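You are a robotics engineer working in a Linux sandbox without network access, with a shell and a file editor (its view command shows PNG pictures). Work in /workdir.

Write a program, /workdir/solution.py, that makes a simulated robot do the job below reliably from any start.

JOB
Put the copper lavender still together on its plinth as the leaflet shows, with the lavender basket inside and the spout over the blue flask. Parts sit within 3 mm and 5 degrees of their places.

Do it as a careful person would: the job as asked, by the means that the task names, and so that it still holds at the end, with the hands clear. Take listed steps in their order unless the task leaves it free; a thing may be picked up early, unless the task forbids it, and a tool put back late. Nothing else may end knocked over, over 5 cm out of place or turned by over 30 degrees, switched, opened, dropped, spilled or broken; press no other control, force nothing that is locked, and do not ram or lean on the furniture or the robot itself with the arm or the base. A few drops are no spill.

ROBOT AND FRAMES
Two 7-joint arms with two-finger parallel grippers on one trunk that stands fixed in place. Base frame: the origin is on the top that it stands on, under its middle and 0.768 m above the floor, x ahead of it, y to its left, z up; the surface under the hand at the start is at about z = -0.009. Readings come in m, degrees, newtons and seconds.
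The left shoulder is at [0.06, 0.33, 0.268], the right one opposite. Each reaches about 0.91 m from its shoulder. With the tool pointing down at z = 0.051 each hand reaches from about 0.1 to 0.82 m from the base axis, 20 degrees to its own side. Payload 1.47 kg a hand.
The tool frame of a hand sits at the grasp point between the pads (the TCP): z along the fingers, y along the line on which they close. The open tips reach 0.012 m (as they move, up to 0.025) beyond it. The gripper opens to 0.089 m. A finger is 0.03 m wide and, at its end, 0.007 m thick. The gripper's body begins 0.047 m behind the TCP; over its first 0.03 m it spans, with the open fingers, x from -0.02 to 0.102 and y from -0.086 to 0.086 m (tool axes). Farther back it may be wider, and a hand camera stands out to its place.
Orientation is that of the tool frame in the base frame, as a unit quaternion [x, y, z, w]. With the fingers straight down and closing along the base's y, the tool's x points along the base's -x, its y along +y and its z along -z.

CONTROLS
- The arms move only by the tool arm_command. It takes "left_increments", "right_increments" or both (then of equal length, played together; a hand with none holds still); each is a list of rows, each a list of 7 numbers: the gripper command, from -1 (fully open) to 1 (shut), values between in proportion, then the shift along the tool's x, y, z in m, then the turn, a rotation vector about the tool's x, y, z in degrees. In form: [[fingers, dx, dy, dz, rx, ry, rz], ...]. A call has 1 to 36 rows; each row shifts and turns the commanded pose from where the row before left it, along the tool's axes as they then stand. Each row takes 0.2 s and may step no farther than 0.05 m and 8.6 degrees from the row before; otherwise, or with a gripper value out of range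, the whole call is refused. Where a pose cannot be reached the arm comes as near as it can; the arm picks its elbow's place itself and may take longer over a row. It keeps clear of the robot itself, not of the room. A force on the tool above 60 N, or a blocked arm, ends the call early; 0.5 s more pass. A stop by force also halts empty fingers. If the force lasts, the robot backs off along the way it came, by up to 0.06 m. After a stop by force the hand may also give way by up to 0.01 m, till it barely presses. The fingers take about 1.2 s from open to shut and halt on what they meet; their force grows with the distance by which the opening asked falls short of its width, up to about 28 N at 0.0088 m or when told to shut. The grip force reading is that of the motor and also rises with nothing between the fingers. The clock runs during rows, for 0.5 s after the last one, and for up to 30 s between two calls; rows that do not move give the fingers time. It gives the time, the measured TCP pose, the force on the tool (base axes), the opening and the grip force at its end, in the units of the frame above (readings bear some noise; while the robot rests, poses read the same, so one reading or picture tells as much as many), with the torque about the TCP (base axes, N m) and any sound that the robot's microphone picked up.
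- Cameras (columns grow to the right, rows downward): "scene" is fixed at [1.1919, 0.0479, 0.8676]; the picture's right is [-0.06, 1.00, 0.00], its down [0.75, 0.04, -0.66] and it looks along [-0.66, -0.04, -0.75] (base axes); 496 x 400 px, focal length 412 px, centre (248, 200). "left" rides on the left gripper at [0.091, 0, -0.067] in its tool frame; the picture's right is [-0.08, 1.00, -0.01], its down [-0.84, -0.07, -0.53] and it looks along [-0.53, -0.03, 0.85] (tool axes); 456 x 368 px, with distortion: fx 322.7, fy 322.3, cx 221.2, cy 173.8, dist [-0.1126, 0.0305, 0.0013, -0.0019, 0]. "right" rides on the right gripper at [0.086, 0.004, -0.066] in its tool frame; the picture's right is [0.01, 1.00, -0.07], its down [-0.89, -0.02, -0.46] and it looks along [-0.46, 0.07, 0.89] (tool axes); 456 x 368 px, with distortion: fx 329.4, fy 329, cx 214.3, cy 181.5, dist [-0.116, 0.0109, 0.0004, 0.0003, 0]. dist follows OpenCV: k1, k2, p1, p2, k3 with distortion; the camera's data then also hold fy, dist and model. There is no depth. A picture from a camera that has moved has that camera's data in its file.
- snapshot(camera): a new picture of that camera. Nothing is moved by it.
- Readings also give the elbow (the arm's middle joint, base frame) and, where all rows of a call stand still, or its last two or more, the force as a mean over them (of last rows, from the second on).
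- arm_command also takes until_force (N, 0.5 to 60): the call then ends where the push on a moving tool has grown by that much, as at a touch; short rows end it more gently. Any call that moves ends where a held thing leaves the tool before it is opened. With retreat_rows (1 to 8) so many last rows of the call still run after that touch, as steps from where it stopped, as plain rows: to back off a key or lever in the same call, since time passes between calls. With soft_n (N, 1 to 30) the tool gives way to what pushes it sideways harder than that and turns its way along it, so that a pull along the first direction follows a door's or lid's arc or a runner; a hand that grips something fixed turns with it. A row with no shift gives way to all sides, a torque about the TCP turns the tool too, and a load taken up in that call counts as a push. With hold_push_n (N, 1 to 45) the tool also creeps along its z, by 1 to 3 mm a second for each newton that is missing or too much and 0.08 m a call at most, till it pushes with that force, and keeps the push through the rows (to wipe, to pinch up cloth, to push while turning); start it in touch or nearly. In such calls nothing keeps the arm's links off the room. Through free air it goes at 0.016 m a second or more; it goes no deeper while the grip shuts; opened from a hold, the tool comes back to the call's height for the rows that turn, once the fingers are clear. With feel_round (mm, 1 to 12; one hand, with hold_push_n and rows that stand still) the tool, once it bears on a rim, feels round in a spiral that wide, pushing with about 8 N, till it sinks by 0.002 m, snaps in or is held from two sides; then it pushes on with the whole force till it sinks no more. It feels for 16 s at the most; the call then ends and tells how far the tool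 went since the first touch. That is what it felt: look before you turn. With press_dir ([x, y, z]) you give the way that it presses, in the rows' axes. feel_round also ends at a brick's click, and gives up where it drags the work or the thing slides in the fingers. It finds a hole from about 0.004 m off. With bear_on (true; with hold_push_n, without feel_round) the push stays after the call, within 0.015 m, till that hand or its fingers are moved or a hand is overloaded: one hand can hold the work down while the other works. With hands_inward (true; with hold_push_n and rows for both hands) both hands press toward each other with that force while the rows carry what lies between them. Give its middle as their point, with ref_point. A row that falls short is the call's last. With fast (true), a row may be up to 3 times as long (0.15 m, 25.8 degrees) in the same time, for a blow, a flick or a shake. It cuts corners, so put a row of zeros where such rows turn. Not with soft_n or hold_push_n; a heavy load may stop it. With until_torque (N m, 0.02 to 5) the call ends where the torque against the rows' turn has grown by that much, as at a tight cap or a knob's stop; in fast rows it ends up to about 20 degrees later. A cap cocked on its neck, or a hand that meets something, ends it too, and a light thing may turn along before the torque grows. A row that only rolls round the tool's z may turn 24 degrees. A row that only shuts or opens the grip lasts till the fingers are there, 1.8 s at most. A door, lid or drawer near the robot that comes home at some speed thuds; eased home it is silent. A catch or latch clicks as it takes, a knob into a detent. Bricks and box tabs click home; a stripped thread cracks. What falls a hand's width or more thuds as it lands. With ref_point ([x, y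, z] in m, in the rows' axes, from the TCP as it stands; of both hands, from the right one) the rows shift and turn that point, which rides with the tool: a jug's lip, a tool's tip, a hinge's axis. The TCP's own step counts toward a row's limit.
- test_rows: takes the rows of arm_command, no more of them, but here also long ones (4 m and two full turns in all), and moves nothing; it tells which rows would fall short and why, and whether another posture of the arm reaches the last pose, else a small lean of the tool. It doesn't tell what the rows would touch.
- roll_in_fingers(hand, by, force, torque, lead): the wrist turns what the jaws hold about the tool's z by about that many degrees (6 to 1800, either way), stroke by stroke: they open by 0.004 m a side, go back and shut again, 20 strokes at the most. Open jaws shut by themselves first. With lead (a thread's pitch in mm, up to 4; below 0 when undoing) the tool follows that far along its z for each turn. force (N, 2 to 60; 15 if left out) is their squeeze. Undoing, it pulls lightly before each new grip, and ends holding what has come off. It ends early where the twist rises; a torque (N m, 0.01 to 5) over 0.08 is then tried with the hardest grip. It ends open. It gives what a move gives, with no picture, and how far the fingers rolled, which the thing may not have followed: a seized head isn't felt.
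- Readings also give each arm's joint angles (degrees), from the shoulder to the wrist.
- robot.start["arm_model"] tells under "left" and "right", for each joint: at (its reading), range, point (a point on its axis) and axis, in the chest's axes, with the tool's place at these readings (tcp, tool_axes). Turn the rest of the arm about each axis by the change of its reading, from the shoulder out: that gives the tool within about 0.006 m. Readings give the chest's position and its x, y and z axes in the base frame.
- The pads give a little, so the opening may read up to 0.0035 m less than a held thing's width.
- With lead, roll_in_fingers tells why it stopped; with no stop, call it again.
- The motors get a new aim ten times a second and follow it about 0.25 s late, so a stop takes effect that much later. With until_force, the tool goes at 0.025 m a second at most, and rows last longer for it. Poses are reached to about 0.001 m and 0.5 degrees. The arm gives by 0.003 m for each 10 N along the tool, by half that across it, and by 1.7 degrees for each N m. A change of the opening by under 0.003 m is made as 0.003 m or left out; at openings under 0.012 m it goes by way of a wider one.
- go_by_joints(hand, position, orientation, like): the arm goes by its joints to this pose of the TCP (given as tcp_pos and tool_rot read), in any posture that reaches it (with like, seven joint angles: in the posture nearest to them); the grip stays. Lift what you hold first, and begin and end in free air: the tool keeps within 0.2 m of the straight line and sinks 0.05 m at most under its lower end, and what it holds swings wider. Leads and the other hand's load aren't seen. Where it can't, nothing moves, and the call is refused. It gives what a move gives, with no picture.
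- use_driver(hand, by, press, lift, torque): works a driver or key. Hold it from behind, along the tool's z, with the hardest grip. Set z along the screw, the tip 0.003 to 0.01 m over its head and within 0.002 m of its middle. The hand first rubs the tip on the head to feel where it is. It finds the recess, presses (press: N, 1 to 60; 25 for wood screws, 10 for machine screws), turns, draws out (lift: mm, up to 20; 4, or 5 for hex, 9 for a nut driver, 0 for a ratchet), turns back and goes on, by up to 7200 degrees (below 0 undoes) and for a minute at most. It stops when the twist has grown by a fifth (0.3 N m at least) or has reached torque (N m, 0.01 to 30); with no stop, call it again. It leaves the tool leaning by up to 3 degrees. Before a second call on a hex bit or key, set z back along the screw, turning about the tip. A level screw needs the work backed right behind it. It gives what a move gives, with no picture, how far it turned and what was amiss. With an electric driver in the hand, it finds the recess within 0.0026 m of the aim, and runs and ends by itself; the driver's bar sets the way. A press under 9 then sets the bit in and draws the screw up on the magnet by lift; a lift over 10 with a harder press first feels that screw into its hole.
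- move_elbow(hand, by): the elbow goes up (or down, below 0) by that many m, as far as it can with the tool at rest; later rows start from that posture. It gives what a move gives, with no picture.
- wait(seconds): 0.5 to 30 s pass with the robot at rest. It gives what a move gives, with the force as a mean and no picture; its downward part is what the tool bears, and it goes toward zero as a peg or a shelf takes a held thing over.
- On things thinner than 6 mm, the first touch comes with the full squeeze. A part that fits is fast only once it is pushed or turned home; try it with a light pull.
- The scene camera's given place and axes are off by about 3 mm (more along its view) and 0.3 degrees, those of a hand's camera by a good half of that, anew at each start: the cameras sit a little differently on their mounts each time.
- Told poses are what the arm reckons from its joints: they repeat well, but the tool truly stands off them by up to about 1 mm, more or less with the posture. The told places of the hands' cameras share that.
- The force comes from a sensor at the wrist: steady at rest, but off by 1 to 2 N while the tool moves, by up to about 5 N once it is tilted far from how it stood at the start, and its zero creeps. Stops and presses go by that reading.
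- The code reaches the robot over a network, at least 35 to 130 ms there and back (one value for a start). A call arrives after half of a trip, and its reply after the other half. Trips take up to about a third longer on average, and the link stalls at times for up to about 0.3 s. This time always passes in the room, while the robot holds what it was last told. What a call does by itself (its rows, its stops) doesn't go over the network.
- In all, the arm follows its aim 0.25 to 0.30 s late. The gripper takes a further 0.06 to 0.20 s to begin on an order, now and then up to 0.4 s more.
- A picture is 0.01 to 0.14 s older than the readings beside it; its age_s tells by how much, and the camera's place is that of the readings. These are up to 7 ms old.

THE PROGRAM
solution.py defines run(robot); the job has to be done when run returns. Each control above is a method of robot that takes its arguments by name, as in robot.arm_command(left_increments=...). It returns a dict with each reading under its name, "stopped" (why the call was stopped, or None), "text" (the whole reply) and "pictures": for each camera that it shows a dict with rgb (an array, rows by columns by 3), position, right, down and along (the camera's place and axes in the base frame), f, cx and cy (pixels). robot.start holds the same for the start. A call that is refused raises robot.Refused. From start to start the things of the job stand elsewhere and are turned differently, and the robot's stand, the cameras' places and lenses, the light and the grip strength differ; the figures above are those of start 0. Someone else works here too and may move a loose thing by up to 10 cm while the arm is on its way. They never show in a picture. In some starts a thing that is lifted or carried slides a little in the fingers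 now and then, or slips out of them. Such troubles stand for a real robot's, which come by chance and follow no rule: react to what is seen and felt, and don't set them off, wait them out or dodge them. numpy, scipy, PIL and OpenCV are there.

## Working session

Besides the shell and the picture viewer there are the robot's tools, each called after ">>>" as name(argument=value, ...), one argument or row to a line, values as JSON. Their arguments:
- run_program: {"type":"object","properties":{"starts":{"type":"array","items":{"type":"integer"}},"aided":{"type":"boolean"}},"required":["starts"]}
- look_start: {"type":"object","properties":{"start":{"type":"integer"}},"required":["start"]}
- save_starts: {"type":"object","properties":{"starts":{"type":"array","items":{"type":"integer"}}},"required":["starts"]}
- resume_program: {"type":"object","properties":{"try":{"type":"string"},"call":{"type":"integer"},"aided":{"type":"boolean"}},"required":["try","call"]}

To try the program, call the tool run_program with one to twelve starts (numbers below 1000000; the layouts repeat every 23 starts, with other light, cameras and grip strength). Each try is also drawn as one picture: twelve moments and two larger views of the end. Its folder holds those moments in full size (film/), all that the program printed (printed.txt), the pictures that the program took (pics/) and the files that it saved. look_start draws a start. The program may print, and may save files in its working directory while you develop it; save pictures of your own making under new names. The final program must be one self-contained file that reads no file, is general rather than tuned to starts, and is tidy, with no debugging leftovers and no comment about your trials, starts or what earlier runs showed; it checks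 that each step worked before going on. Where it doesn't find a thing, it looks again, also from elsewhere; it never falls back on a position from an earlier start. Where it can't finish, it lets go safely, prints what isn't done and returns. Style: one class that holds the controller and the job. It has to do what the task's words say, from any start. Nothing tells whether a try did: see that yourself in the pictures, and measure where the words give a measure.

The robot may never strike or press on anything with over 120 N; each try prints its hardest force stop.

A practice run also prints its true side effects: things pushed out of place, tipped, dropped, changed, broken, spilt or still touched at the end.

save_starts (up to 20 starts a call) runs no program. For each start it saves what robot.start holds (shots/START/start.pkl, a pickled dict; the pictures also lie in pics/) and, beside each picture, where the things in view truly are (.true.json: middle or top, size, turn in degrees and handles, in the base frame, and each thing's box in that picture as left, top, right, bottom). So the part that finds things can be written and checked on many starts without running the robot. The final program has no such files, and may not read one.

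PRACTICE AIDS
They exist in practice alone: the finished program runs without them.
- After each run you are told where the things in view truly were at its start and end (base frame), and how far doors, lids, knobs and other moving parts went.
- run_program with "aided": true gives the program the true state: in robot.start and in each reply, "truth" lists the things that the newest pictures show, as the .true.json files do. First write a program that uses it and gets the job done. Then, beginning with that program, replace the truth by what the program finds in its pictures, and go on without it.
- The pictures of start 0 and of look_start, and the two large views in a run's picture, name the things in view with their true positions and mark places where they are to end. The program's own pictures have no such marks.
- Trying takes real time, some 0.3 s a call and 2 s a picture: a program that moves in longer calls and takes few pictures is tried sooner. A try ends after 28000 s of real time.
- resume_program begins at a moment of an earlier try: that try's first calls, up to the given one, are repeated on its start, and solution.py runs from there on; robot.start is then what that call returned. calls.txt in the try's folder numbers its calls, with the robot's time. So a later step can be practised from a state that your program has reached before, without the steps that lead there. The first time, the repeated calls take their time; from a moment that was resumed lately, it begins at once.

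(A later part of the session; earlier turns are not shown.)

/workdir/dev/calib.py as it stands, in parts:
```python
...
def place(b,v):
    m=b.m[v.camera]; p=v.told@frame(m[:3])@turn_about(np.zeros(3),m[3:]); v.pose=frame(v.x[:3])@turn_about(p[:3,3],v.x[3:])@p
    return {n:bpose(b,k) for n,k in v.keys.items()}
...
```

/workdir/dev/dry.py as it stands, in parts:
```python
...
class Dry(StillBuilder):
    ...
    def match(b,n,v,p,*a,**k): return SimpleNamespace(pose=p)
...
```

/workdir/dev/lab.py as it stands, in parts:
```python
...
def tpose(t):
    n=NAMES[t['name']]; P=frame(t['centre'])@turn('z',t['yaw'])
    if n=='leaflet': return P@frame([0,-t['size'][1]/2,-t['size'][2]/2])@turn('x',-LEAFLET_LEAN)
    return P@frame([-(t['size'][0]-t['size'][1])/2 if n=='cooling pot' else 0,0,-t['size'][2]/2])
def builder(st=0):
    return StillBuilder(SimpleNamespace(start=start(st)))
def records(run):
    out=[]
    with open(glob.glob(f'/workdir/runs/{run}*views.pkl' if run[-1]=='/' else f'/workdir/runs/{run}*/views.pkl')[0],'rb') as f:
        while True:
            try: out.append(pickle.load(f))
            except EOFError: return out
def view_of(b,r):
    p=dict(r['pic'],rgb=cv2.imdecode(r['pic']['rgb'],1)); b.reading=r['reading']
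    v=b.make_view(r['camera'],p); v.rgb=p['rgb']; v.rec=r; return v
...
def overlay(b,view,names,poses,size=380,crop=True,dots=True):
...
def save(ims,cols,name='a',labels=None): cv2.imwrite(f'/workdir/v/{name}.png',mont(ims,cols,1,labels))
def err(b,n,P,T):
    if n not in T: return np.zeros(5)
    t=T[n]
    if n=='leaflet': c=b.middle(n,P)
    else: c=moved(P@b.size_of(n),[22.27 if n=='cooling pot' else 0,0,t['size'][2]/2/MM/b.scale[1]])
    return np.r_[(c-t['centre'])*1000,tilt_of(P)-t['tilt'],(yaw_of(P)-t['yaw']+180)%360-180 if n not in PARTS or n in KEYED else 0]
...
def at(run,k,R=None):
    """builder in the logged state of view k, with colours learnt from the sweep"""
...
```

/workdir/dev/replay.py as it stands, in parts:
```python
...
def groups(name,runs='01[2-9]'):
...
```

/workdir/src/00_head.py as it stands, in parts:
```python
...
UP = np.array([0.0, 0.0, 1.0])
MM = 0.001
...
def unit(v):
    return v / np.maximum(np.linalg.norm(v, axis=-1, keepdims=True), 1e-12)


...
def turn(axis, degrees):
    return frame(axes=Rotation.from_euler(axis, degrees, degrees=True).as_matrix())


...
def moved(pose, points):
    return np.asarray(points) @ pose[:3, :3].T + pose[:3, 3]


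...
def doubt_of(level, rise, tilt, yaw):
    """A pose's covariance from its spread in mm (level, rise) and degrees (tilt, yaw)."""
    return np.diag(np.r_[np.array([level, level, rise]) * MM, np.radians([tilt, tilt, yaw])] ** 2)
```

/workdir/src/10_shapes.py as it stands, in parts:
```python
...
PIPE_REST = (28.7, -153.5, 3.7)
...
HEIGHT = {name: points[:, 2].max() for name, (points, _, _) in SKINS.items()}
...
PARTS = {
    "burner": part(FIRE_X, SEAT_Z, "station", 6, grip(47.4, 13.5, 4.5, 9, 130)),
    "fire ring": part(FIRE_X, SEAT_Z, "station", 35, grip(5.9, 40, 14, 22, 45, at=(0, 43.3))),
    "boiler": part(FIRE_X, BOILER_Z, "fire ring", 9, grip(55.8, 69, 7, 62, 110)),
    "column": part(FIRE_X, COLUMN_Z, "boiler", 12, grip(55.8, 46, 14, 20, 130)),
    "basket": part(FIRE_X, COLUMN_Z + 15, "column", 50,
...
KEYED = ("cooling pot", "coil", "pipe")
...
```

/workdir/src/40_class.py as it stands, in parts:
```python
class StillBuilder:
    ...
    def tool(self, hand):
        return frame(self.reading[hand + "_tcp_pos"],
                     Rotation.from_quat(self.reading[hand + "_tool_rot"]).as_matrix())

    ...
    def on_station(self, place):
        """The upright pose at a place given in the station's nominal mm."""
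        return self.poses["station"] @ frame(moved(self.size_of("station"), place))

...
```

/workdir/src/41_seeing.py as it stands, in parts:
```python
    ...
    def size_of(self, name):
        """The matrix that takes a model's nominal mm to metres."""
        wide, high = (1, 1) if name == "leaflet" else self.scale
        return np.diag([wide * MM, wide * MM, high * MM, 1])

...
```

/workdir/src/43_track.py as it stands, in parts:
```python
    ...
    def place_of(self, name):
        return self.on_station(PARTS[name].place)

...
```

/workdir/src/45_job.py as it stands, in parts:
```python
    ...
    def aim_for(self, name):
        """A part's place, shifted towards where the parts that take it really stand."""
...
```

```bash
cd /workdir; cat dev/replay.py; cat dev/ed.py; grep "coil\|cooling pot\|pipe\|check" runs/017_start30/log.txt | cut -c1-200; grep "column" runs/017_start9/log.txt | cut -c1-170 | head -40
```

```text
"""replay.py NAME [filter]: replays logged inspects of a part"""
from lab import *
import re,os
def groups(name,runs='01[2-9]'):
    for d in sorted(glob.glob(f'/workdir/runs/{runs}*/log.txt')):
        run=d.split('/')[-2]; c=f'/tmp/grp_{run}_{name}.pkl'
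        if not os.path.exists(c):
            ends=[int(m[1]) for l in open(d) if (m:=re.search(r' v(\d+) cpu\S+ inspect:'+name,l))]
            R=records(run+'/'); G=[]; last=-1
            for e in ends:
                k=e
                while k-1>last and R[k-1]['tag']=='inspect:'+name: k-=1
                G.append((e,R[k:e+1])); last=e
            casts=None
            if G and 'more' not in R[0]: casts=at(run,G[0][0],R)[0].casts
            pickle.dump((G,casts),open(c,'wb'))
        G,casts=pickle.load(open(c,'rb'))
        for e,g in G:
            b=builder(0); r=g[0]
            b.poses,b.scale,b.mount_fix,b.placed=dict(r['poses']),r['scale'],r['fix'],r['placed']
            vars(b).update(r.get('more',{'casts':casts}))
            b.seated=getattr(b,'set_down',b.seated)
            yield run,e,b,[view_of(b,x) for x in g],g[-1]['truth']
if __name__=='__main__':
    name=sys.argv[1]; E=[]; Q=[]
    m0=StillBuilder.match
    def m(s,*a,**k):
        r=m0(s,*a,**k); Q.append(r.quality); return r
    StillBuilder.match=m
    for run,e,b,V,T in groups(name):
        if len(sys.argv)>2 and not re.search(sys.argv[2],run): continue
        b.close_views=lambda n:V; b.notice_moves=lambda v:0; Q.clear()
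        ok=b.inspect(name)
        if not ok: print(run,e,'LOST',round(max(Q),2),len(Q)); continue
        x=err(b,name,b.poses[name],T); E.append([*x,max(Q)])
        if np.abs(x[:3]).max()>1.9 or np.abs(x[3:]).max()>1.9 or max(Q)<.42: print(run,e,x,'tilt',T[name]['tilt'],round(max(Q),2),len(Q))
    E=np.array(E); print(len(E),'median abs',np.median(np.abs(E),0),'rms',np.sqrt(np.mean(E.clip(-9,9)**2,0)),'minq',np.sort(E[:,-1])[:5])
import glob,re
def sub(a,b):
    fs=[f for f in glob.glob('/workdir/src/*.py') if a in open(f).read()]
    assert len(fs)==1 and open(fs[0]).read().count(a)==1,(fs,a)
    s=open(fs[0]).read(); open(fs[0],'w').write(s.replace(a,b))
def redef(name,text):
    """replaces a whole function or method"""
    for f in glob.glob('/workdir/src/*.py'):
        s=open(f).read(); m=re.search(r'^( *)def '+name+r'\(.*\n(?:(?:\\1 +.*)?\n)*'.replace('\\\\1','\\1'),s,re.M)
        if m:
            old=m.group(0); tail=old[len(old.rstrip('\n')):]
            open(f,'w').write(s[:m.start()]+(text.strip('\n')+tail if text else '')+s[m.end():]); return
    raise KeyError(name)
[545s v74 cpu2.0] inspect:cooling pot err [-0.5  0.2  0.1] tilt 0.0/0 dyaw -0.1 at [ 178 -204    2] tilt 0.0 q 0.74/1
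[545s v74 cpu1.3] choose_grasp:cooling pot goals 1 cost 3.6 right lean 40 w 72.5 grip [34.6  0.  45.1]
[562s v77 cpu0.4] see_held:cooling pot err [ 0.8 -0.7 -0.9] tilt 1.5/0 dyaw -0.4 grip [34.6  0.5 47. ] [-90.   41.3  -0.4] w 74.0 q [61. 37. 37. 12. 37. 38. 19.  5.  6.]
[574s v78 cpu0.5] see_held:cooling pot err [-0.7  1.4 -0.8] tilt 1.8/2 dyaw -0.3 grip [35.2  0.6 47.1] [-90.1  42.8  -0.2] w 74.0 q [40. 40. 18. 32. 40. 26.  5. 12.]
[600s v81 cpu1.8] inspect:cooling pot err [2.5 0.5 0.1] tilt 0.4/0 dyaw 0.2 off [ 0.4 -0.8 -0.2] tilt 0.2 yaw 1.3 misfit 0.27 q 0.65/1
[636s v86 cpu10.5] inspect:coil err [1.7 0.4 0.1] tilt 0.0/0 dyaw -51.8 at [647 222   2] tilt 0.0 q 0.52/22
[636s v86 cpu0.5] choose_grasp:coil goals 1 cost 0.0 left lean 0 w 21.6 grip [ -0.   -0.  123.7]
[661s v89 cpu0.5] see_held:coil err [1.2 1.1 0.5] tilt 0.2/0 dyaw -53.0 grip [  1.5  -1.1 123.7] [-90.    0.2  -0.2] w 20.7 q [42. 50. 44. 31. 21. 19. 49. 12.  8. 50.]
[667s v90 cpu0.5] see_held:coil err [ 3.4 -0.6  0.4] tilt 2.0/0 dyaw -53.1 grip [  4.7  -2.3 123.7] [-90.    1.9  -1.1] w 20.7 q [38. 31. 25. 22. 24. 41. 15.  9. 37.]
[677s v91 cpu0.5] see_held:coil err [ 1.5  0.5 -0.9] tilt 5.7/6 dyaw -53.3 grip [ -7.7  -1.4 124.1] [-90.1  -4.   -0.4] w 20.4 q [26. 23. 11. 36. 19. 37. 13. 12. 37.]
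[679s v92 cpu0.5] see_held:coil err [ 1.7 -0.   0.8] tilt 0.6/0 dyaw -53.3 grip [ -7.6  -1.4 123.2] [-90.1  -4.3  -0.5] w 20.4 q [36. 29. 19. 24. 18. 39. 10. 10. 38.]
[695s v94 cpu0.8] see_held:coil err [1.6 0.1 0.2] tilt 0.7/0 dyaw -53.3 grip [ -7.1  -1.4 123.9] [-90.1  -3.7  -0.6] w 20.4 q [38. 32. 23. 23. 21. 40.  8.  9.]
[723s v97 cpu1.1] inspect:coil err [3.3 0.1 0.4] tilt 1.6/0 dyaw -54.3 off [ 2.5 -3.  -0.5] tilt 1.5 yaw -0.1 misfit 0.81 q 0.34/1
[740s v100 cpu1.4] inspect:pipe err [-0.7 -6.2  1.5] tilt 22.9/0 dyaw 179.0 at [547 -38  12] tilt 22.9 q 0.54/1
[740s v100 cpu0.7] choose_grasp:pipe goals 1 cost 0.3 left lean 0 w 10.2 grip [ -0.    0.  100.7]
[758s v103 cpu0.1] see_held:pipe err [-1.2 -5.6  3.6] tilt 22.8/1 dyaw -179.4 grip [ -0.   -2.3 100.5] [ 1.5 -0.  -1.7] w 10.0 q [55. 35. 37.]
[767s v104 cpu0.1] see_held:pipe err [1.  6.7 1.3] tilt 1.7/23 dyaw -178.4 grip [ -0.1   0.4 100.7] [ 1.7 -0.  -0. ] w 10.0 q [36. 38.]
[780s v107 cpu0.7] see_held:pipe err [ 2.3  8.1 -1.2] tilt 2.4/23 dyaw -178.9 grip [ -1.4   1.1 103.1] [1.1 0.5 0.6] w 10.0 q [41. 42. 43. 36. 30. 40. 15. 14.]
[790s v108 cpu0.1] see_held:pipe err [ 3.9 11.9 -3.5] tilt 0.8/29 dyaw -176.3 grip [ -1.4   1.1 103.1] [1.1 0.5 0.6] w 10.0 q [30.]
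[804s v111 cpu0.8] see_held:pipe err [ 2.6 11.2 -2.6] tilt 5.3/29 dyaw -176.5 grip [  5.2   2.5 101.8] [0.9 6.5 1.7] w 10.0 q [36. 36. 36. 26. 29. 36.  9.  9.]
[834s v114 cpu6.5] inspect:pipe  LOST q 0.33/22
[850s v116 cpu4.7] seek:pipe err [-68.6   9.3  -0.1] tilt 88.6/91 dyaw 22.5 at [ 394 -104    5] tilt 88.6 q 0.41/21
[869s v119 cpu8.2] inspect:pipe err [ 1.3 -0.4  0.3] tilt 90.0/91 dyaw -0.4 at [ 559 -139    7] tilt 90.0 q 0.74/22
[869s v119 cpu4.2] choose_grasp:pipe goals 1 cost inf
[869s v119 cpu3.8] choose_grasp:pipe goals 1 cost inf
[869s v119 cpu0.3] choose_grasp:pipe goals 1 cost 18.4 left lean 90 w 10.2 grip [ 44.9 -67.2  21.3]
[869s v119 cpu0.2] choose_grasp:pipe goals 1 cost 1.7 right lean 20 w 10.2 grip [-29.3   0.   95.5]
[869s v119 cpu0.3] choose_grasp:pipe goals 1 cost inf
[869s v119 cpu0.2] choose_grasp:pipe goals 1 cost inf
[869s v119 cpu0.3] choose_grasp:pipe goals 1 cost inf
[869s v119 cpu0.2] choose_grasp:pipe goals 1 cost 1.9 left lean 20 w 10.2 grip [-29.3   0.   95.5]
[869s v119 cpu0.4] choose_grasp:pipe goals 1 cost 18.4 right lean 90 w 10.2 grip [ 44.9 -67.2  21.3]
[869s v119 cpu0.2] choose_grasp:pipe goals 1 cost 1.8 left lean 20 w 10.2 grip [29.3  0.  95.5]
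[913s v122 cpu0.1] see_held:pipe err [ 1.4 -0.9 -0.1] tilt 90.2/91 dyaw 1.5 grip [ 44.9 -68.5  21.3] [179.7  88.2 -89. ] w 10.4 q [69. 69. 70.]
[927s v124 cpu0.2] see_held:pipe err [ 0.2  2.5 -0.5] tilt 51.8/51 dyaw 1.3 grip [ 45.2 -68.6  18. ] [-136.9   87.7 -133.1] w 10.4 q [62.]
[953s v125 cpu0.1] see_held:pipe err [-0.   1.3 -1.7] tilt 0.2/2 dyaw -0.3 grip [-29.3   0.1  95.5] [180.  -20.    0.3] w 10.0 q [39. 40.]
[968s v128 cpu0.3] see_held:pipe err [-1.1 -0.   0. ] tilt 1.6/2 dyaw -0.3 grip [-28.9   0.5  93.6] [-179.8  -18.4    0.6] w 10.0 q [61.]
[997s v131 cpu1.0] inspect:pipe err [ 0.5 -0.2  0.1] tilt 1.0/0 dyaw -0.4 off [ 1.3 -0.9 -0.6] tilt 0.9 yaw -0.2 misfit 0.40 q 0.58/1
[1012s v134 cpu2.5] check_still: ['burner', 'fire ring', 'boiler', 'column', 'basket', 'dome', 'flask', 'cooling pot', 'coil', 'pipe'] [54. 62. 63. 44.] q 0.63/4
[353s v44 cpu1.7] inspect:column err [0.5 0.3 1. ] tilt 0.0/0 at [ 141 -259    8] tilt 0.0 q 0.60/1
[353s v44 cpu5.2] choose_grasp:column goals 24 cost inf
[353s v44 cpu6.0] choose_grasp:column goals 96 cost inf
[452s v52 cpu1.9] inspect:column err [0.7 0.3 1.1] tilt 0.0/0 at [ 141 -259    9] tilt 0.0 q 0.62/1
[452s v52 cpu2.2] choose_grasp:column goals 24 cost 5.7 left lean 40 w 57.4 grip [29.6  0.  42.7]
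   MISHAP ['', 'work:', 'pick:column'] the hand met something on its way to the column
[485s v56 cpu3.2] inspect:column err [0.5 0.2 1.1] tilt 0.0/0 at [ 141 -259    8] tilt 0.0 q 0.65/2
[485s v56 cpu2.3] choose_grasp:column goals 24 cost 10.3 right lean 50 w 57.4 grip [35.3  0.  37. ]
[485s v56 cpu3.0] choose_grasp:column goals 96 cost 13.1 right lean 50 w 57.4 grip [35.3  0.  37. ]
   MISHAP ['', 'work:', 'pick:column'] the hand met something on its way to the column
[518s v60 cpu1.0] inspect:column err [0.4 0.5 0.5] tilt 0.0/0 at [ 141 -259    8] tilt 0.0 q 0.60/2
[518s v60 cpu2.7] choose_grasp:column goals 24 cost 10.4 left lean 40 w 57.4 grip [29.6  0.  42.7]
[518s v60 cpu3.5] choose_grasp:column goals 96 cost 11.4 left lean 40 w 57.4 grip [29.6  0.  42.7]
   MISHAP ['', 'work:', 'pick:column'] the hand met something on its way to the column
[571s v64 cpu2.3] inspect:column err [0.7 0.4 1.1] tilt 0.0/0 at [ 141 -259    9] tilt 0.0 q 0.64/2
[571s v64 cpu3.3] choose_grasp:column goals 24 cost 14.2 right lean 50 w 57.4 grip [35.3  0.  37. ]
[571s v64 cpu3.8] choose_grasp:column goals 96 cost 17.0 right lean 50 w 57.4 grip [35.3  0.  37. ]
   MISHAP ['', 'work:', 'pick:column'] the hand met something on its way to the column
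[605s v68 cpu1.1] inspect:column err [0.4 0.4 0.5] tilt 0.0/0 at [ 141 -259    8] tilt 0.0 q 0.57/2
[605s v68 cpu3.8] choose_grasp:column goals 24 cost 16.2 left lean 40 w 57.4 grip [29.6  0.  42.7]
[605s v68 cpu4.8] choose_grasp:column goals 96 cost 16.4 left lean 40 w 57.4 grip [29.6  0.  42.7]
   MISHAP ['', 'work:', 'pick:column'] the hand met something on its way to the column
[652s v72 cpu4.2] inspect:column err [0.6 0.3 1.1] tilt 0.0/0 at [ 141 -259    9] tilt 0.0 q 0.67/2
[652s v72 cpu3.0] choose_grasp:column goals 24 cost 13.6 left lean 70 w 57.4 grip [-43.3   0.   23.1]
[652s v72 cpu4.2] choose_grasp:column goals 96 cost 15.3 left lean 70 w 57.4 grip [-43.3   0.   23.1]
   MISHAP ['', 'work:', 'pick:column'] the hand met something on its way to the column
[689s v76 cpu2.0] inspect:column err [0.7 0.5 1.1] tilt 0.0/0 at [ 141 -259    9] tilt 0.0 q 0.60/2
[689s v76 cpu4.2] choose_grasp:column goals 24 cost 15.3 right lean 40 w 57.4 grip [29.6 -0.  42.7]
[689s v76 cpu5.4] choose_grasp:column goals 96 cost 16.5 right lean 40 w 57.4 grip [29.6 -0.  42.7]
[724s v79 cpu0.5] see_held:column err [-0.7  0.3 -0.8] tilt 0.9/0 grip [28.9 -0.3 43.3] [150.   40.8  -0.3] w 57.3 q [56. 40. 19.  6. 24. 39. 16. 15.  9. 40.]
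[730s v80 cpu0.5] see_held:column err [-0.6 -0.9 -0.3] tilt 0.3/1 grip [28.7 -0.2 43.5] [150.   40.7   0.2] w 57.3 q [40. 21. 20. 17. 39. 21. 17. 13. 40.]
[749s v82 cpu0.7] inspect:column err [ 0.1  0.2 -0.8] tilt 0.7/0 off [ 2.8  0.6 -0. ] tilt 0.7 yaw -7.4 misfit 0.85 q 0.52/1
[749s v82 cpu0.5] choose_grasp:column goals 24 cost 0.0 right lean 0 w 57.4 grip [ 0.  -0.  53.4]
[766s v85 cpu0.6] see_held:column err [0.2 0.9 0. ] tilt 0.3/0 grip [-0.4 -0.3 53.4] [165.   -0.4  -0.3] w 57.6 q [48. 51. 36. 19. 29. 32. 51. 21. 15. 51.]
[769s v86 cpu0.6] see_held:column err [-0.1  1.2  0. ] tilt 0.4/0 grip [-0.1 -0.5 53.4] [165.   -0.4  -0.4] w 57.6 q [51. 38. 18. 26. 41. 36. 10. 13. 51.]
[788s v88 cpu0.6] inspect:column err [-0.6  0.9 -1.1] tilt 0.8/0 off [ 0.5  1.3 -0.3] tilt 0.8 yaw 74.7 misfit 0.31 q 0.47/1
[1264s v155 cpu2.5] check_still: ['burner', 'fire ring', 'boiler', 'column', 'basket', 'dome', 'flask', 'cooling pot', 'coil', 'pipe'] [70. 52. 57. 35.] q 0.70/4
```

```bash
cd /workdir/dev; cat > moved.py <<'E'
"""moved.py RUNPREFIX: when the station moved"""
from lab import *
for d in sorted(glob.glob(f'/workdir/runs/{sys.argv[1]}*/views.pkl')):
    run=d.split('/')[-2]; R=records(run+'/'); last=None
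    for k,r in enumerate(R):
        t=r['truth'].get('station')
        if t and (last is None or np.abs(np.r_[t['centre'],t['yaw']/1000]-last).max()>0.0005):
            if last is not None: print(run,k,R[k-1]['tag'],r['tag'],round(R[k-1]['reading']['time']),round(r['reading']['time']),(np.r_[t['centre'],t['yaw']/1000]-last)*1000)
            last=np.r_[t['centre'],t['yaw']/1000]
E
OMP_NUM_THREADS=1 python3 moved.py '01[3-7]'; cat > t1.py <<'E'
from lab import *
R=records('017_start30/')
ims=[]
b,_=at('017_start30',101,R)
for k in (98,99,100): ims.append(overlay(b,view_of(b,R[k]),['pipe'],b.poses,330))
b,_=at('017_start30',98,R); print(err(b,'pipe',b.poses['pipe'],R[98]['truth']),R[98]['truth']['pipe'], R[98]['truth']['station'])
ims.append(overlay(b,view_of(b,R[100]),['pipe'],{**b.poses,'pipe':b.on_station(PIPE_REST)},330))
b,_=at('017_start30',87,R)
for k in range(82,87): ims.append(overlay(b,view_of(b,R[k]),['coil'],b.poses,330,dots=False))
b,_=at('017_start30',98,R)
for k in range(95,98): ims.append(overlay(b,view_of(b,R[k]),['coil'],b.poses,330,dots=False))
save(ims,4)
E
OMP_NUM_THREADS=1 python3 t1.py
```

```text
013_start13 20 pick:burner see_held:burner 126 138 [0. 0. 1. 0.]
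013_start13 30 see_held:fire ring inspect:fire ring 201 217 [ 0.  0. -1.  0.]
013_start13 36 pick:boiler see_held:boiler 240 253 [0. 0. 1. 0.]
013_start13 38 see_held:boiler inspect:boiler 260 273 [ 0.  0. -1.  0.]
015_start10 261 pick:pipe see_held:pipe 2014 2026 [0. 0. 0. 1.]
015_start18 30 see_held:fire ring inspect:fire ring 199 214 [1. 0. 0. 0.]
017_start22 90 see_held:cooling pot inspect:cooling pot 634 648 [ 0.  0. -1.  0.]
017_start22 95 pick:cooling pot see_held:cooling pot 663 675 [0. 0. 1. 0.]
017_start22 97 see_held:cooling pot inspect:cooling pot 678 689 [ 0.  0. -1.  0.]
017_start22 107 see_held:coil see_held:coil 747 754 [0. 0. 1. 0.]
017_start22 108 see_held:coil inspect:coil 754 780 [ 0.  0. -1.  0.]
017_start34 119 see_held:dome inspect:dome 872 888 [0. 7. 0. 1.]
017_start34 150 see_held:flask inspect:flask 1116 1129 [ 0. -1.  0.  0.]
017_start34 263 see_held:cooling pot see_held:cooling pot 1943 1953 [ 1.  0.  0. -1.]
017_start34 266 see_held:cooling pot inspect:cooling pot 1965 1977 [ 0. -1.  0.  0.]
017_start38 30 see_held:fire ring inspect:fire ring 210 223 [1. 0. 0. 0.]
[ -0.08  -0.67   0.97  23.07 179.91] {'name': 'swan neck pipe', 'centre': [0.559, -0.016, 0.057], 'size': [0.147, 0.011, 0.102], 'yaw': 47.0, 'tilt': 0, 'foot_top_z': [0.006, 0.107]} {'name': 'still plinth', 'centre': [0.428, 0.068, 0.047], 'size': [0.316, 0.134, 0.09], 'yaw': 47.0, 'tilt': 0, 'foot_top_z': [0.002, 0.091]}
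```

View /workdir/v/a.png

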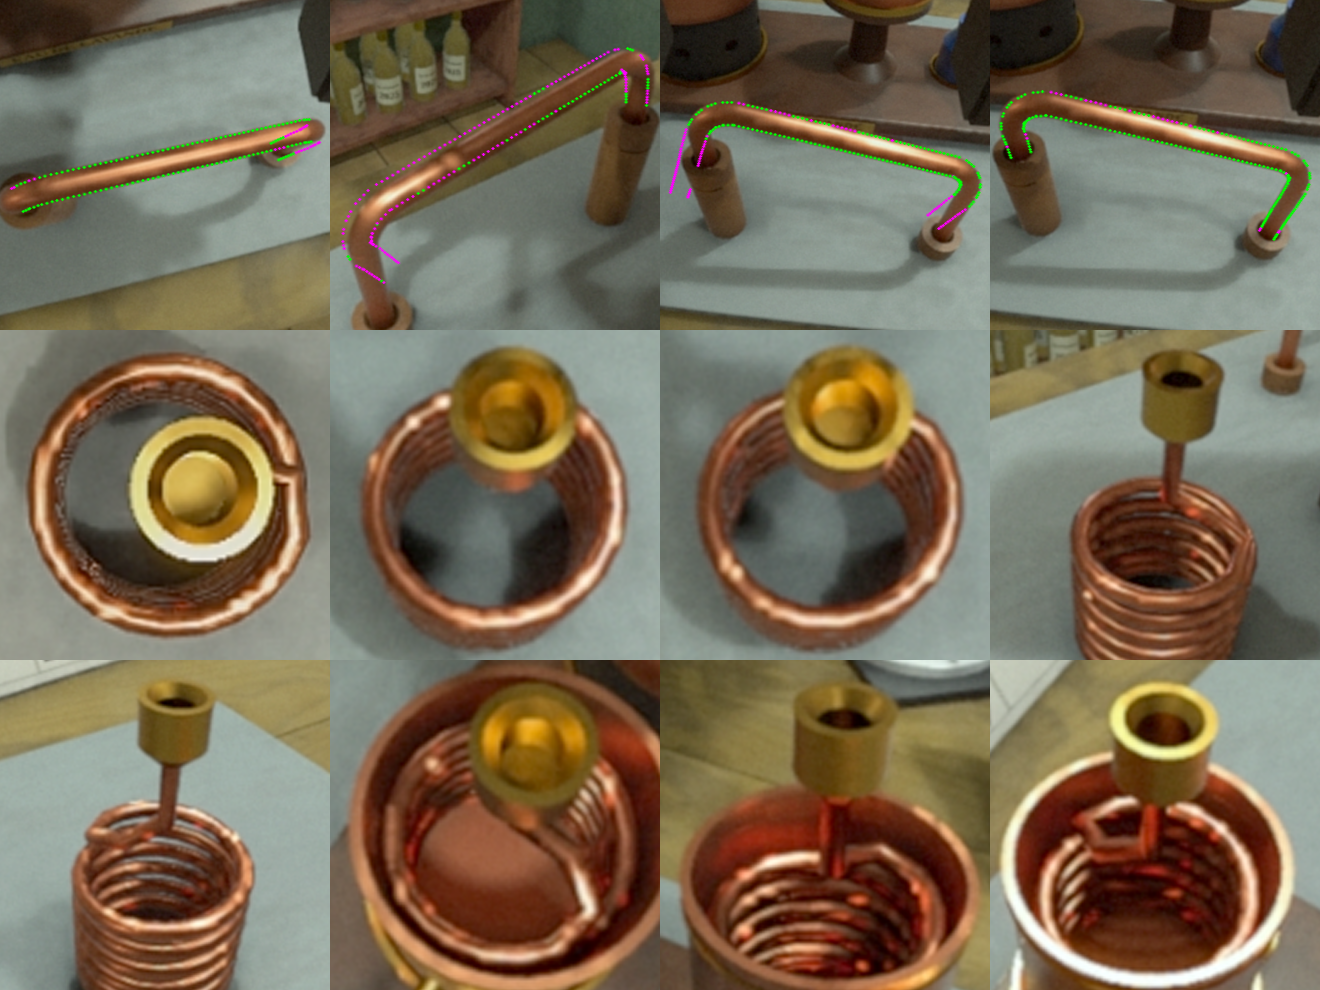

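```bash
cd /workdir/dev; grep survey ../runs/017_start*/log.txt | cut -c1-150; cat > fin.py <<'E'
"""fin.py RUNPREFIX : final offsets by the truth logged last"""
from lab import *
for d in sorted(glob.glob(f'/workdir/runs/{sys.argv[1]}*/views.pkl')):
    run=d.split('/')[-2]; r=records(run+'/')[-1]; T=r['truth']; s=T['station']; k=s['size'][0]/0.316
    out=[]
    for n in PARTS:
        if n not in T: continue
        d=moved(turn('z',-s['yaw']),np.array(T[n]['centre'])-s['centre'])*1000
        d[0]-=k*(PARTS[n].place[0]+(22.27 if n=='cooling pot' else 0))
        out.append(f"{n[-4:]} {d[0]:.1f},{d[1]:.1f}"+(f" y{(T[n]['yaw']-s['yaw']+180)%360-180:.0f}" if n in KEYED else '')+(f" t{T[n]['tilt']}" if T[n]['tilt'] else ''))
    print(run[:3],run[9:],' | '.join(out))
E
OMP_NUM_THREADS=1 python3 fin.py '01[47]'; grep -n "POINTERS" -B1 -A3 ../src/10_shapes.py | head -30; grep -n "coil" ../src/10_shapes.py
```

```text
../runs/017_start22/log.txt:[117s v15 cpu97.6] survey: err [-0.4  0.1 -0.1] tilt 0.0/0 dyaw -0.4 scale [103.2  97.4] missing []
../runs/017_start26/log.txt:[108s v15 cpu95.0] survey: err [-0.3  0.5  0.4] tilt 0.0/0 dyaw 0.1 scale [98.5 97.2] missing []
../runs/017_start30/log.txt:[120s v15 cpu95.4] survey: err [1.6 0.7 0.3] tilt 0.1/0 dyaw -0.2 scale [100.   99.8] missing []
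../runs/017_start33/log.txt:[112s v15 cpu92.3] survey: err [-0.4  0.6  0.5] tilt 0.0/0 dyaw 0.3 scale [101.8  96.3] missing []
../runs/017_start34/log.txt:[120s v15 cpu93.3] survey: err [-0.3 -0.3  0.5] tilt 0.0/0 dyaw 0.4 scale [97.1 97.6] missing []
../runs/017_start35/log.txt:[115s v15 cpu96.7] survey: err [-0.4  0.1  0.1] tilt 0.0/0 dyaw 0.3 scale [99.6 96.1] missing []
../runs/017_start38/log.txt:[112s v15 cpu94.6] survey: err [-0.1  0.7  0.1] tilt 0.1/0 dyaw -0.4 scale [102.4 101.5] missing []
../runs/017_start42/log.txt:[122s v15 cpu98.3] survey: err [-1.2 -0.3  0.5] tilt 0.1/0 dyaw -0.3 scale [ 98.  101.9] missing []
../runs/017_start43/log.txt:[111s v15 cpu93.2] survey: err [-0.3  0.4  0.4] tilt 0.0/0 dyaw -0.3 scale [102.7 100.5] missing []
../runs/017_start9/log.txt:[116s v15 cpu95.6] survey: err [0.  0.3 0.7] tilt 0.1/0 dyaw 0.5 scale [102.9 100.2] missing []
014 24 rner 1.0,-1.1 | ring 0.4,-0.3 | iler 0.2,-1.7 | lumn 0.2,-1.7 | sket 0.2,-1.7 | dome 0.9,-2.5 | lask -0.2,0.5 |  pot 0.1,1.9 y1 | coil 1.5,-0.5 y0 | pipe 1.2,-1.5 y0
014 27 rner 0.2,0.9 | ring 0.3,-0.5 | iler 1.0,0.2 | lumn 0.3,-0.5 | sket 0.2,0.9 | dome 0.3,-0.5 | lask -0.0,1.3 |  pot -1.5,-0.9 y-3 | coil 0.1,0.1 y0 | pipe 0.5,0.9 y0
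014 39 rner -0.8,-0.7 | ring -0.1,-0.0 | iler 0.6,-0.8 | lumn -0.1,-0.0 | sket 0.7,0.6 | dome -0.8,0.7 | lask -0.6,-0.8 |  pot -1.6,1.5 y1 | coil -0.6,1.9 y1 | pipe -0.7,1.3 y1
014 54 rner -0.1,0.7 | ring -0.7,1.4 | iler 0.0,2.1 | lumn 0.0,2.1 | sket -0.1,0.7 | dome 1.4,2.0 | lask -0.2,-1.2 |  pot 0.1,-0.3 y-1 | coil 1.7,-1.0 y-1 | pipe 1.2,0.2 y-1
014 57 rner 0.5,-1.2 | ring 0.5,-1.2 | iler 0.5,-1.2 | lumn 0.5,-1.2 | sket 1.5,-1.1 | dome -0.5,-1.2 | lask 0.7,0.2 |  pot -1.6,2.3 y4 | coil -1.0,1.9 y-3 | pipe -0.8,0.3 y1
014 6 rner 0.4,-1.3 | ring 0.4,-1.3 | iler 1.0,-0.5 | lumn 1.0,-0.5 | sket 0.2,0.1 | dome 1.0,-0.5 | lask 0.7,-0.4 |  pot -0.6,-1.5 y1 | coil 1.2,-2.3 y0 | pipe 0.8,-2.5 y0
014 60 rner 0.0,-0.3 | ring 0.0,-0.3 | iler 0.0,-0.3 | lumn 0.1,0.7 | sket 0.1,0.7 | dome 1.1,0.6 | lask -0.2,-1.1 |  pot -0.9,-0.3 y-2 | coil -0.2,-0.2 y-2 | pipe 0.5,1.2 y0
014 9 rner 0.6,-0.9 | ring 1.3,-1.5 | iler -0.1,-1.6 | lumn 0.7,-2.3 | sket 0.7,-2.3 | dome 0.7,-2.3 | lask -0.5,0.1 |  pot -1.7,1.1 y0 | coil 0.0,1.0 y-1 | pipe 313.7,-86.8 y-34 t91
017 22 rner 0.8,0.2 | ring 0.8,0.2 | iler -0.2,0.1 | lumn -0.3,1.1 | sket -0.3,1.1 | dome 0.6,2.2 | lask -0.5,-0.1 |  pot -0.4,0.0 y0 | coil -0.6,1.6 y1 | pipe 0.4,2.5 y0
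017 26 rner 0.6,-0.9 | ring -0.2,-0.2 | iler 0.4,0.5 | lumn 0.4,0.5 | sket 1.0,1.3 | dome 0.4,0.5 | lask 0.2,0.4 |  pot -1.2,-1.2 y0 | coil 0.1,-1.2 y1 | pipe 0.3,-0.3 y0
017 30 rner 1.3,-0.4 | ring 0.7,1.7 | iler -0.0,1.1 | lumn 1.4,1.0 | sket 0.6,0.3 | dome 1.4,1.0 | lask 0.3,0.0 |  pot 0.4,1.2 y3 | coil 2.8,-0.9 y53 | pipe 2.1,0.1 y0
017 33 rner -0.5,-1.0 | ring 0.2,-0.3 | iler 0.2,-1.7 | lumn 0.2,-1.7 | sket 0.2,-1.7 | dome 0.9,-1.0 | lask -0.5,1.4 |  pot -0.9,1.2 y1 | coil -0.1,2.7 y2 | pipe 1.2,1.5 y1
017 34 rner 2.5,-1.0 | ring -0.6,-0.2 | iler -1.6,-0.3 | lumn -1.6,-0.3 | sket -1.7,0.7 | dome -2.7,0.6 | lask 0.6,1.2 |  pot -6.6,2.0 y1 | coil 234.4,-111.0 y-96 | pipe 53.7,-147.2 y0
017 35 rner -0.2,-0.8 | ring -0.2,-1.8 | iler -0.2,-1.8 | lumn -0.2,-0.8 | sket 0.8,-0.9 | dome -0.2,-0.8 | lask -0.6,-0.2 |  pot -1.2,0.8 y1 | coil -0.9,2.5 y-1 | pipe -1.1,0.9 y1
017 38 rner 0.6,0.3 | ring -0.1,1.1 | iler 0.7,1.7 | lumn 0.7,1.7 | sket 0.0,2.5 | dome -0.1,1.1 | lask -0.2,-0.1 |  pot -1.1,0.6 y-1 | coil -0.1,1.8 y3 | pipe -0.1,1.5 y0
017 42 rner 0.6,1.8 | ring 1.3,1.1 | iler -0.1,1.2 | lumn -0.1,1.2 | sket 0.6,1.8 | dome -0.9,0.5 | lask -0.6,-0.5 |  pot -2.1,1.0 y0 | coil -1.4,0.7 y2 | pipe -1.1,0.6 y0
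017 43 rner 0.5,0.5 | ring 0.5,0.5 | iler 0.5,0.5 | lumn 0.5,0.5 | sket 0.5,1.5 | dome 0.5,1.5 | lask -0.1,-0.4 |  pot -524.2,10.2 y85 t16 | coil 361.8,-161.1 y-70 | pipe 52.7,-157.4 y0
017 9 rner 0.6,-0.9 | ring 1.3,-1.5 | iler 0.6,-0.9 | lumn 0.6,-0.9 | sket 0.6,-0.9 | dome 0.5,0.5 | lask 0.2,0.9 |  pot -1.7,1.1 y1 | coil -0.7,1.6 y2 | pipe -0.8,1.0 y0
60-# The spout and the coil's lead-in show which way these otherwise round parts are turned.
61:POINTERS = {
62-    "cooling pot": tube("brass", 3, [(37, 0, 18), (70, 0, 14.2), (75, 0, 13.4), (76.9, 0, 10),
63-                                     (76.9, 0, 4)]),
64-    "coil": tube("copper", 2.7, [(28.9, 0.5, 55.4), (24.9, 12, 55.1), (10.9, 10, 62), (0, 0, 67.9)]),
--
103-                         (34.1, 2.3), (0, 2.3)]),
104:        POINTERS["cooling pot"]],
105-    "coil": [
106-        sleeve("copper", 26.9, 31.5, 0, 46, lines="flanks"),
107-        tube("copper", 2.7, helix(28.9, 320, 47, 55.4)),
--
110-                        (5.8, 100.2), (0, 100.2)]),
111:        POINTERS["coil"]],
112-    "pipe": [
113-        tube("copper", PIPE_RADIUS, [(-PIPE_HALF, 0, 52),
114-                             *curve((-PIPE_HALF, 0, 70), (-66.4, 0, 82), (-61.2, 0, 90.4), (-49, 0, 96)),
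60:# The spout and the coil's lead-in show which way these otherwise round parts are turned.
64:    "coil": tube("copper", 2.7, [(28.9, 0.5, 55.4), (24.9, 12, 55.1), (10.9, 10, 62), (0, 0, 67.9)]),
105:    "coil": [
111:        POINTERS["coil"]],
364:    "coil": part(STAND_X, COIL_Z, "cooling pot", 69,
366:    "pipe": part(FIRE_X + PIPE_HALF, COIL_Z + 100.6, "coil", 18,
370:KEYED = ("cooling pot", "coil", "pipe")
374:              "basket": "dome", "coil": "pipe"}
379:                "coil", "column", "pipe")
```

```bash
cd /workdir/dev; cat > acc.py <<'E'
from lab import *
import collections
D=collections.defaultdict(list)
for d in sorted(glob.glob(f'/workdir/runs/{sys.argv[1]}*/views.pkl')):
    run=d.split('/')[-2]
    if run=='017_start34': continue
    R=records(run+'/'); b=builder(0)
    for k in range(1,len(R)-4):
        r=R[k]
        if not(r['tag'].startswith('inspect') and R[k-1]['held']): continue
        n=r['tag'][8:]
        e=k
        while e<len(R)-1 and R[e]['tag']==r['tag']: e+=1
        if n not in r['poses'] or n not in R[e]['poses'] or n not in R[e]['truth']: continue
        b.poses,b.scale=dict(r['poses']),r['scale']; P=b.place_of(n)
        if np.linalg.norm((r['poses'][n]-P)[:3,3])>0.008: continue
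        h=R[k-1]['held']['hand']; b.reading=R[k-1]['reading']; tool=b.tool(h)
        ax=np.array([unit(np.cross(tool[:3,1],UP)),tool[:3,1]])*1000
        c=lambda Q:moved(Q@b.size_of(n),[22.27 if n=='cooling pot' else 0,0,HEIGHT[n]/2])
        T=R[e]['truth']; s=T['station']; se=err(b,'station',b.poses['station'],T)[:3]/1000
        tr=np.array(T[n]['centre'])+se*0.7
        D[n].append(np.r_[ax@(c(b.aim_for(n))-c(P)),ax@(c(r['poses'][n])-c(b.aim_for(n))),ax@(tr-c(r['poses'][n])),ax@(tr-c(P)),ax@(c(R[e]['poses'][n])-tr),ax@(c(R[e]['poses'][n])-c(P))])
print('           aim-place  belief-aim  truth-belief truth-place meas-truth meas-place')
for n,v in D.items():
    v=np.array(v); v=v[np.abs(v).max(1)<8]; print(f'{n[:6]:6}',len(v),'rms',np.sqrt((v**2).mean(0)),'mean',v.mean(0)[2:8])
E
OMP_NUM_THREADS=1 python3 acc.py '01[47]'
```

```text
           aim-place  belief-aim  truth-belief truth-place meas-truth meas-place
burner 17 rms [0.   0.   0.55 0.34 0.58 0.69 0.69 0.58 0.4  0.48 0.56 0.41] mean [-0.33 -0.04  0.03 -0.11 -0.3  -0.15]
fire r 17 rms [0.   0.   0.67 0.54 0.71 0.48 0.73 0.7  0.48 0.44 0.61 0.51] mean [-0.33  0.29  0.16 -0.14 -0.16  0.15]
boiler 17 rms [0.31 0.26 0.6  0.41 1.   0.41 0.84 0.39 0.33 0.31 0.7  0.37] mean [-0.44  0.15  0.75 -0.01  0.18  0.02]
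column 18 rms [0.3  0.24 1.02 0.48 0.95 0.6  1.07 0.54 0.4  0.54 1.19 0.51] mean [-0.88  0.    0.51 -0.17 -0.43 -0.11]
basket 18 rms [0.48 0.29 0.58 0.34 1.04 0.46 1.2  0.48 0.56 0.61 1.18 0.56] mean [-0.22 -0.09  0.5  -0.13  0.29 -0.17]
dome   17 rms [0.44 0.31 0.86 0.39 0.88 0.52 0.8  0.61 0.43 0.58 0.88 0.68] mean [-0.57  0.13  0.64 -0.33 -0.   -0.14]
flask  17 rms [0.   0.   0.53 0.59 0.82 0.8  0.41 0.59 0.58 0.47 0.63 0.45] mean [-0.17  0.24  0.27 -0.08  0.11  0.16]
coolin 17 rms [0.   0.   0.8  0.58 1.19 1.07 0.9  1.04 0.64 0.81 0.75 0.57] mean [-0.14  0.2   0.29  0.43  0.15  0.63]
coil   19 rms [0.28 0.31 0.63 0.43 1.27 0.54 0.95 0.57 1.3  1.03 1.2  1.13] mean [-0.37  0.05  1.   -0.02  0.47  0.2 ]
pipe   15 rms [0.39 0.55 0.66 0.63 0.89 1.46 0.95 1.22 0.5  0.6  0.64 1.31] mean [-0.41 -0.08 -0.19 -0.31 -0.39 -0.29]
```

```bash
cd /workdir/dev; cat ../src/20_pictures.py; cat > cy0.py <<'E'
from replay import *
out=[]
for run,e,b,V,T in groups('coil'):
    if 'coil' not in T or T['coil']['tilt']>8 or 'coil' not in b.poses: continue
    P=b.match('coil',V,tpose(T['coil']),doubt_of(2,1,0.01,0.01),anchors=['station'],slack=0.5*MM).pose
    out.append((run,e,vars(b)|{'robot':None},[v.rec for v in V],P))
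pickle.dump(out,open('/tmp/coils.pkl','wb')); print(len(out))
E
OMP_NUM_THREADS=1 python3 cy0.py
```

```text
# ---------------------------------------------------------------- pictures

CLEAR_EDGE = 0.02
FAINT_MATCH, POOR_MATCH, FAIR_MATCH = 0.24, 0.3, 0.42

# Mean and spread of each paint's log colours, taken against those of the slate board.
PAINTS = {
    "slate": ((0, 0, -0.15), (0.08, 0.05, 0.35)),
    "paper": ((0.11, 0.02, 0.35), (0.08, 0.05, 0.3)),
    "iron": ((0.09, 0.02, -1.5), (0.1, 0.07, 0.4)),
    "wood": ((0.5, 0.06, -0.7), (0.2, 0.12, 0.5)),
    "copper": ((0.98, 0.08, -0.55), (0.33, 0.15, 0.6)),
    "inner copper": ((1.6, 0.7, -0.7), (0.4, 0.35, 0.5)),
    "brass": ((1.0, -0.45, -0.4), (0.42, 0.2, 0.65)),
    "blue": ((-0.64, 0.28, -0.66), (0.25, 0.1, 0.45)),
    "lavender": ((-0.19, 0.46, -0.45), (0.11, 0.14, 0.4)),
}


def project(view, points):
    """Array coordinates (column, row) of points of the base frame in a view."""
    local = moved(inverse(view.pose), points)
    depth = np.maximum(local[..., 2], 1e-3)
    x, y = local[..., 0] / depth, local[..., 1] / depth
    k1, k2, p1, p2, k3 = view.dist
    r = np.minimum(x * x + y * y, 2.0)
    gain = 1 + r * (k1 + r * (k2 + r * k3))
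    bent = np.stack([x * gain + 2 * p1 * x * y + p2 * (r + 2 * x * x),
                     y * gain + 2 * p2 * x * y + p1 * (r + 2 * y * y)], -1)
    return np.where(r[..., None] < 2.0, bent * view.focal + view.centre, -1e3)


def in_frame(view, pixels, margin=3):
    return np.all((pixels > margin) & (pixels < view.size - 1 - margin), -1)


def sample(image, pixels, how=cv2.INTER_LINEAR):
    """The image's values at any array of pixels; zero outside of it."""
    flat = pixels.reshape(-1, 2).astype(np.float32)
    sheet = np.resize(flat, (len(flat) // 1024 + 1, 1024, 2))
    values = cv2.remap(image, sheet, None, how).reshape(-1, *image.shape[2:])
    return values[:len(flat)].reshape(*pixels.shape[:-1], *image.shape[2:])


def log_colours(rgb):
    """Warmth, purpleness and brightness on a log scale, where a colour cast only adds."""
    smooth = cv2.GaussianBlur(np.asarray(rgb, np.float32), (0, 0), 0.7)
    red, green, blue = np.log(smooth + 10).transpose(2, 0, 1)
    return np.dstack([red - blue, red + blue - 2 * green, (red + green + blue) / 3])


def paint_shares(colours):
    """For each paint, a picture of how likely each pixel is to show it.

    A colour that fills much of the picture is taken for the table's or the room's.
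    """
    odds = {paint: (1 + np.sum(((colours - mean) / spread) ** 2, 2) / 12) ** -7.5 / np.prod(spread)
            for paint, (mean, spread) in PAINTS.items()}
    odds["copper"] += odds.pop("inner copper")
    cell = np.array([0.05, 0.035, 0.12])
    bins = tuple(np.int32((colours - colours.min((0, 1))) / cell).transpose(2, 0, 1))
    counts = np.zeros(np.max(bins, (1, 2)) + 1)
    np.add.at(counts, bins, 1)
    common = gaussian_filter(counts, 1)[bins] * (2 * np.pi) ** 1.5 / (counts.sum() * cell.prod())
    total = sum(odds.values()) + common + 0.05
    odds["copper"] += 0.4 * odds["wood"]
    return {paint: np.float32(odd / total) for paint, odd in odds.items()}


def edge_field(rgb):
    """The squared colour gradient, with its angle doubled so that its sign drops out."""
    smooth = cv2.GaussianBlur(np.asarray(rgb, np.float32), (0, 0), 0.7)
    grey = smooth.mean(2)
    level = cv2.GaussianBlur(grey, (0, 0), 6)[..., None] + 25
    toned = smooth - 0.65 * grey[..., None]
    dx, dy = (cv2.Scharr(toned, -1, *order) / 32 / level for order in ((1, 0), (0, 1)))
    return np.dstack([(dx * dx - dy * dy).sum(2), (2 * dx * dy).sum(2)]) / CLEAR_EDGE ** 2


def doubled(normals):
    x, y = normals[..., 0], normals[..., 1]
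    return np.stack([x * x - y * y, 2 * x * y], -1)


def edge_strength(view, pixels, normals, offsets):
    """How clear an edge there is across each pixel's normal, at each offset along it."""
    line = pixels[:, None] + offsets[:, None] * normals[:, None]
    side = normals[:, None, ::-1] * [1, -1]
    field = sum(sample(view.edges, line + k * side, cv2.INTER_CUBIC) for k in (-1, 0, 1)) / 3
    return np.sqrt(np.maximum((field * doubled(normals)[:, None]).sum(2), 0))


def nearest_edges(view, pixels, normals, spread, twins=None):
    """For outline pixels: the offset along the normal to the likely edge, and the trust in it.

    twins are the pixels on a tube's other side; they tell its edges from its highlights.
    """
    step = max(0.5, spread / 5)
    half = int((2.5 * spread + 1) / step)
    offsets = np.arange(-half, half + 1) * step
    strength = edge_strength(view, pixels, normals, offsets)
    if twins is not None:
        strength = np.minimum(strength, edge_strength(view, twins, normals, offsets))
    before, here, after = strength[:, :-2], strength[:, 1:-1], strength[:, 2:]
    peak = (here > before) & (here >= after)
    bend = np.where(peak, 2 * here - before - after, 1)
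    where = offsets[1:-1] + step * peak * (after - before) / (2 * bend)
    weight = peak * here ** 2 / (1 + here ** 2) * np.exp(-0.25 * (where / spread) ** 2)
    offset = (weight ** 2 * where).sum(1) / ((weight ** 2).sum(1) + 1e-9)
    return offset, weight.max(1)


def on_edges(view, pixels, normals, spread):
    """From 0 to 1, how well each outline pixel lies on an edge that runs its way."""
    field = sample(view.edges, pixels)
    aligned = np.sum(field * doubled(normals), 1) / (np.linalg.norm(field, axis=1) + 0.3)
    return nearest_edges(view, pixels, normals, spread)[1] * np.maximum(aligned, 0) ** 4


83
```

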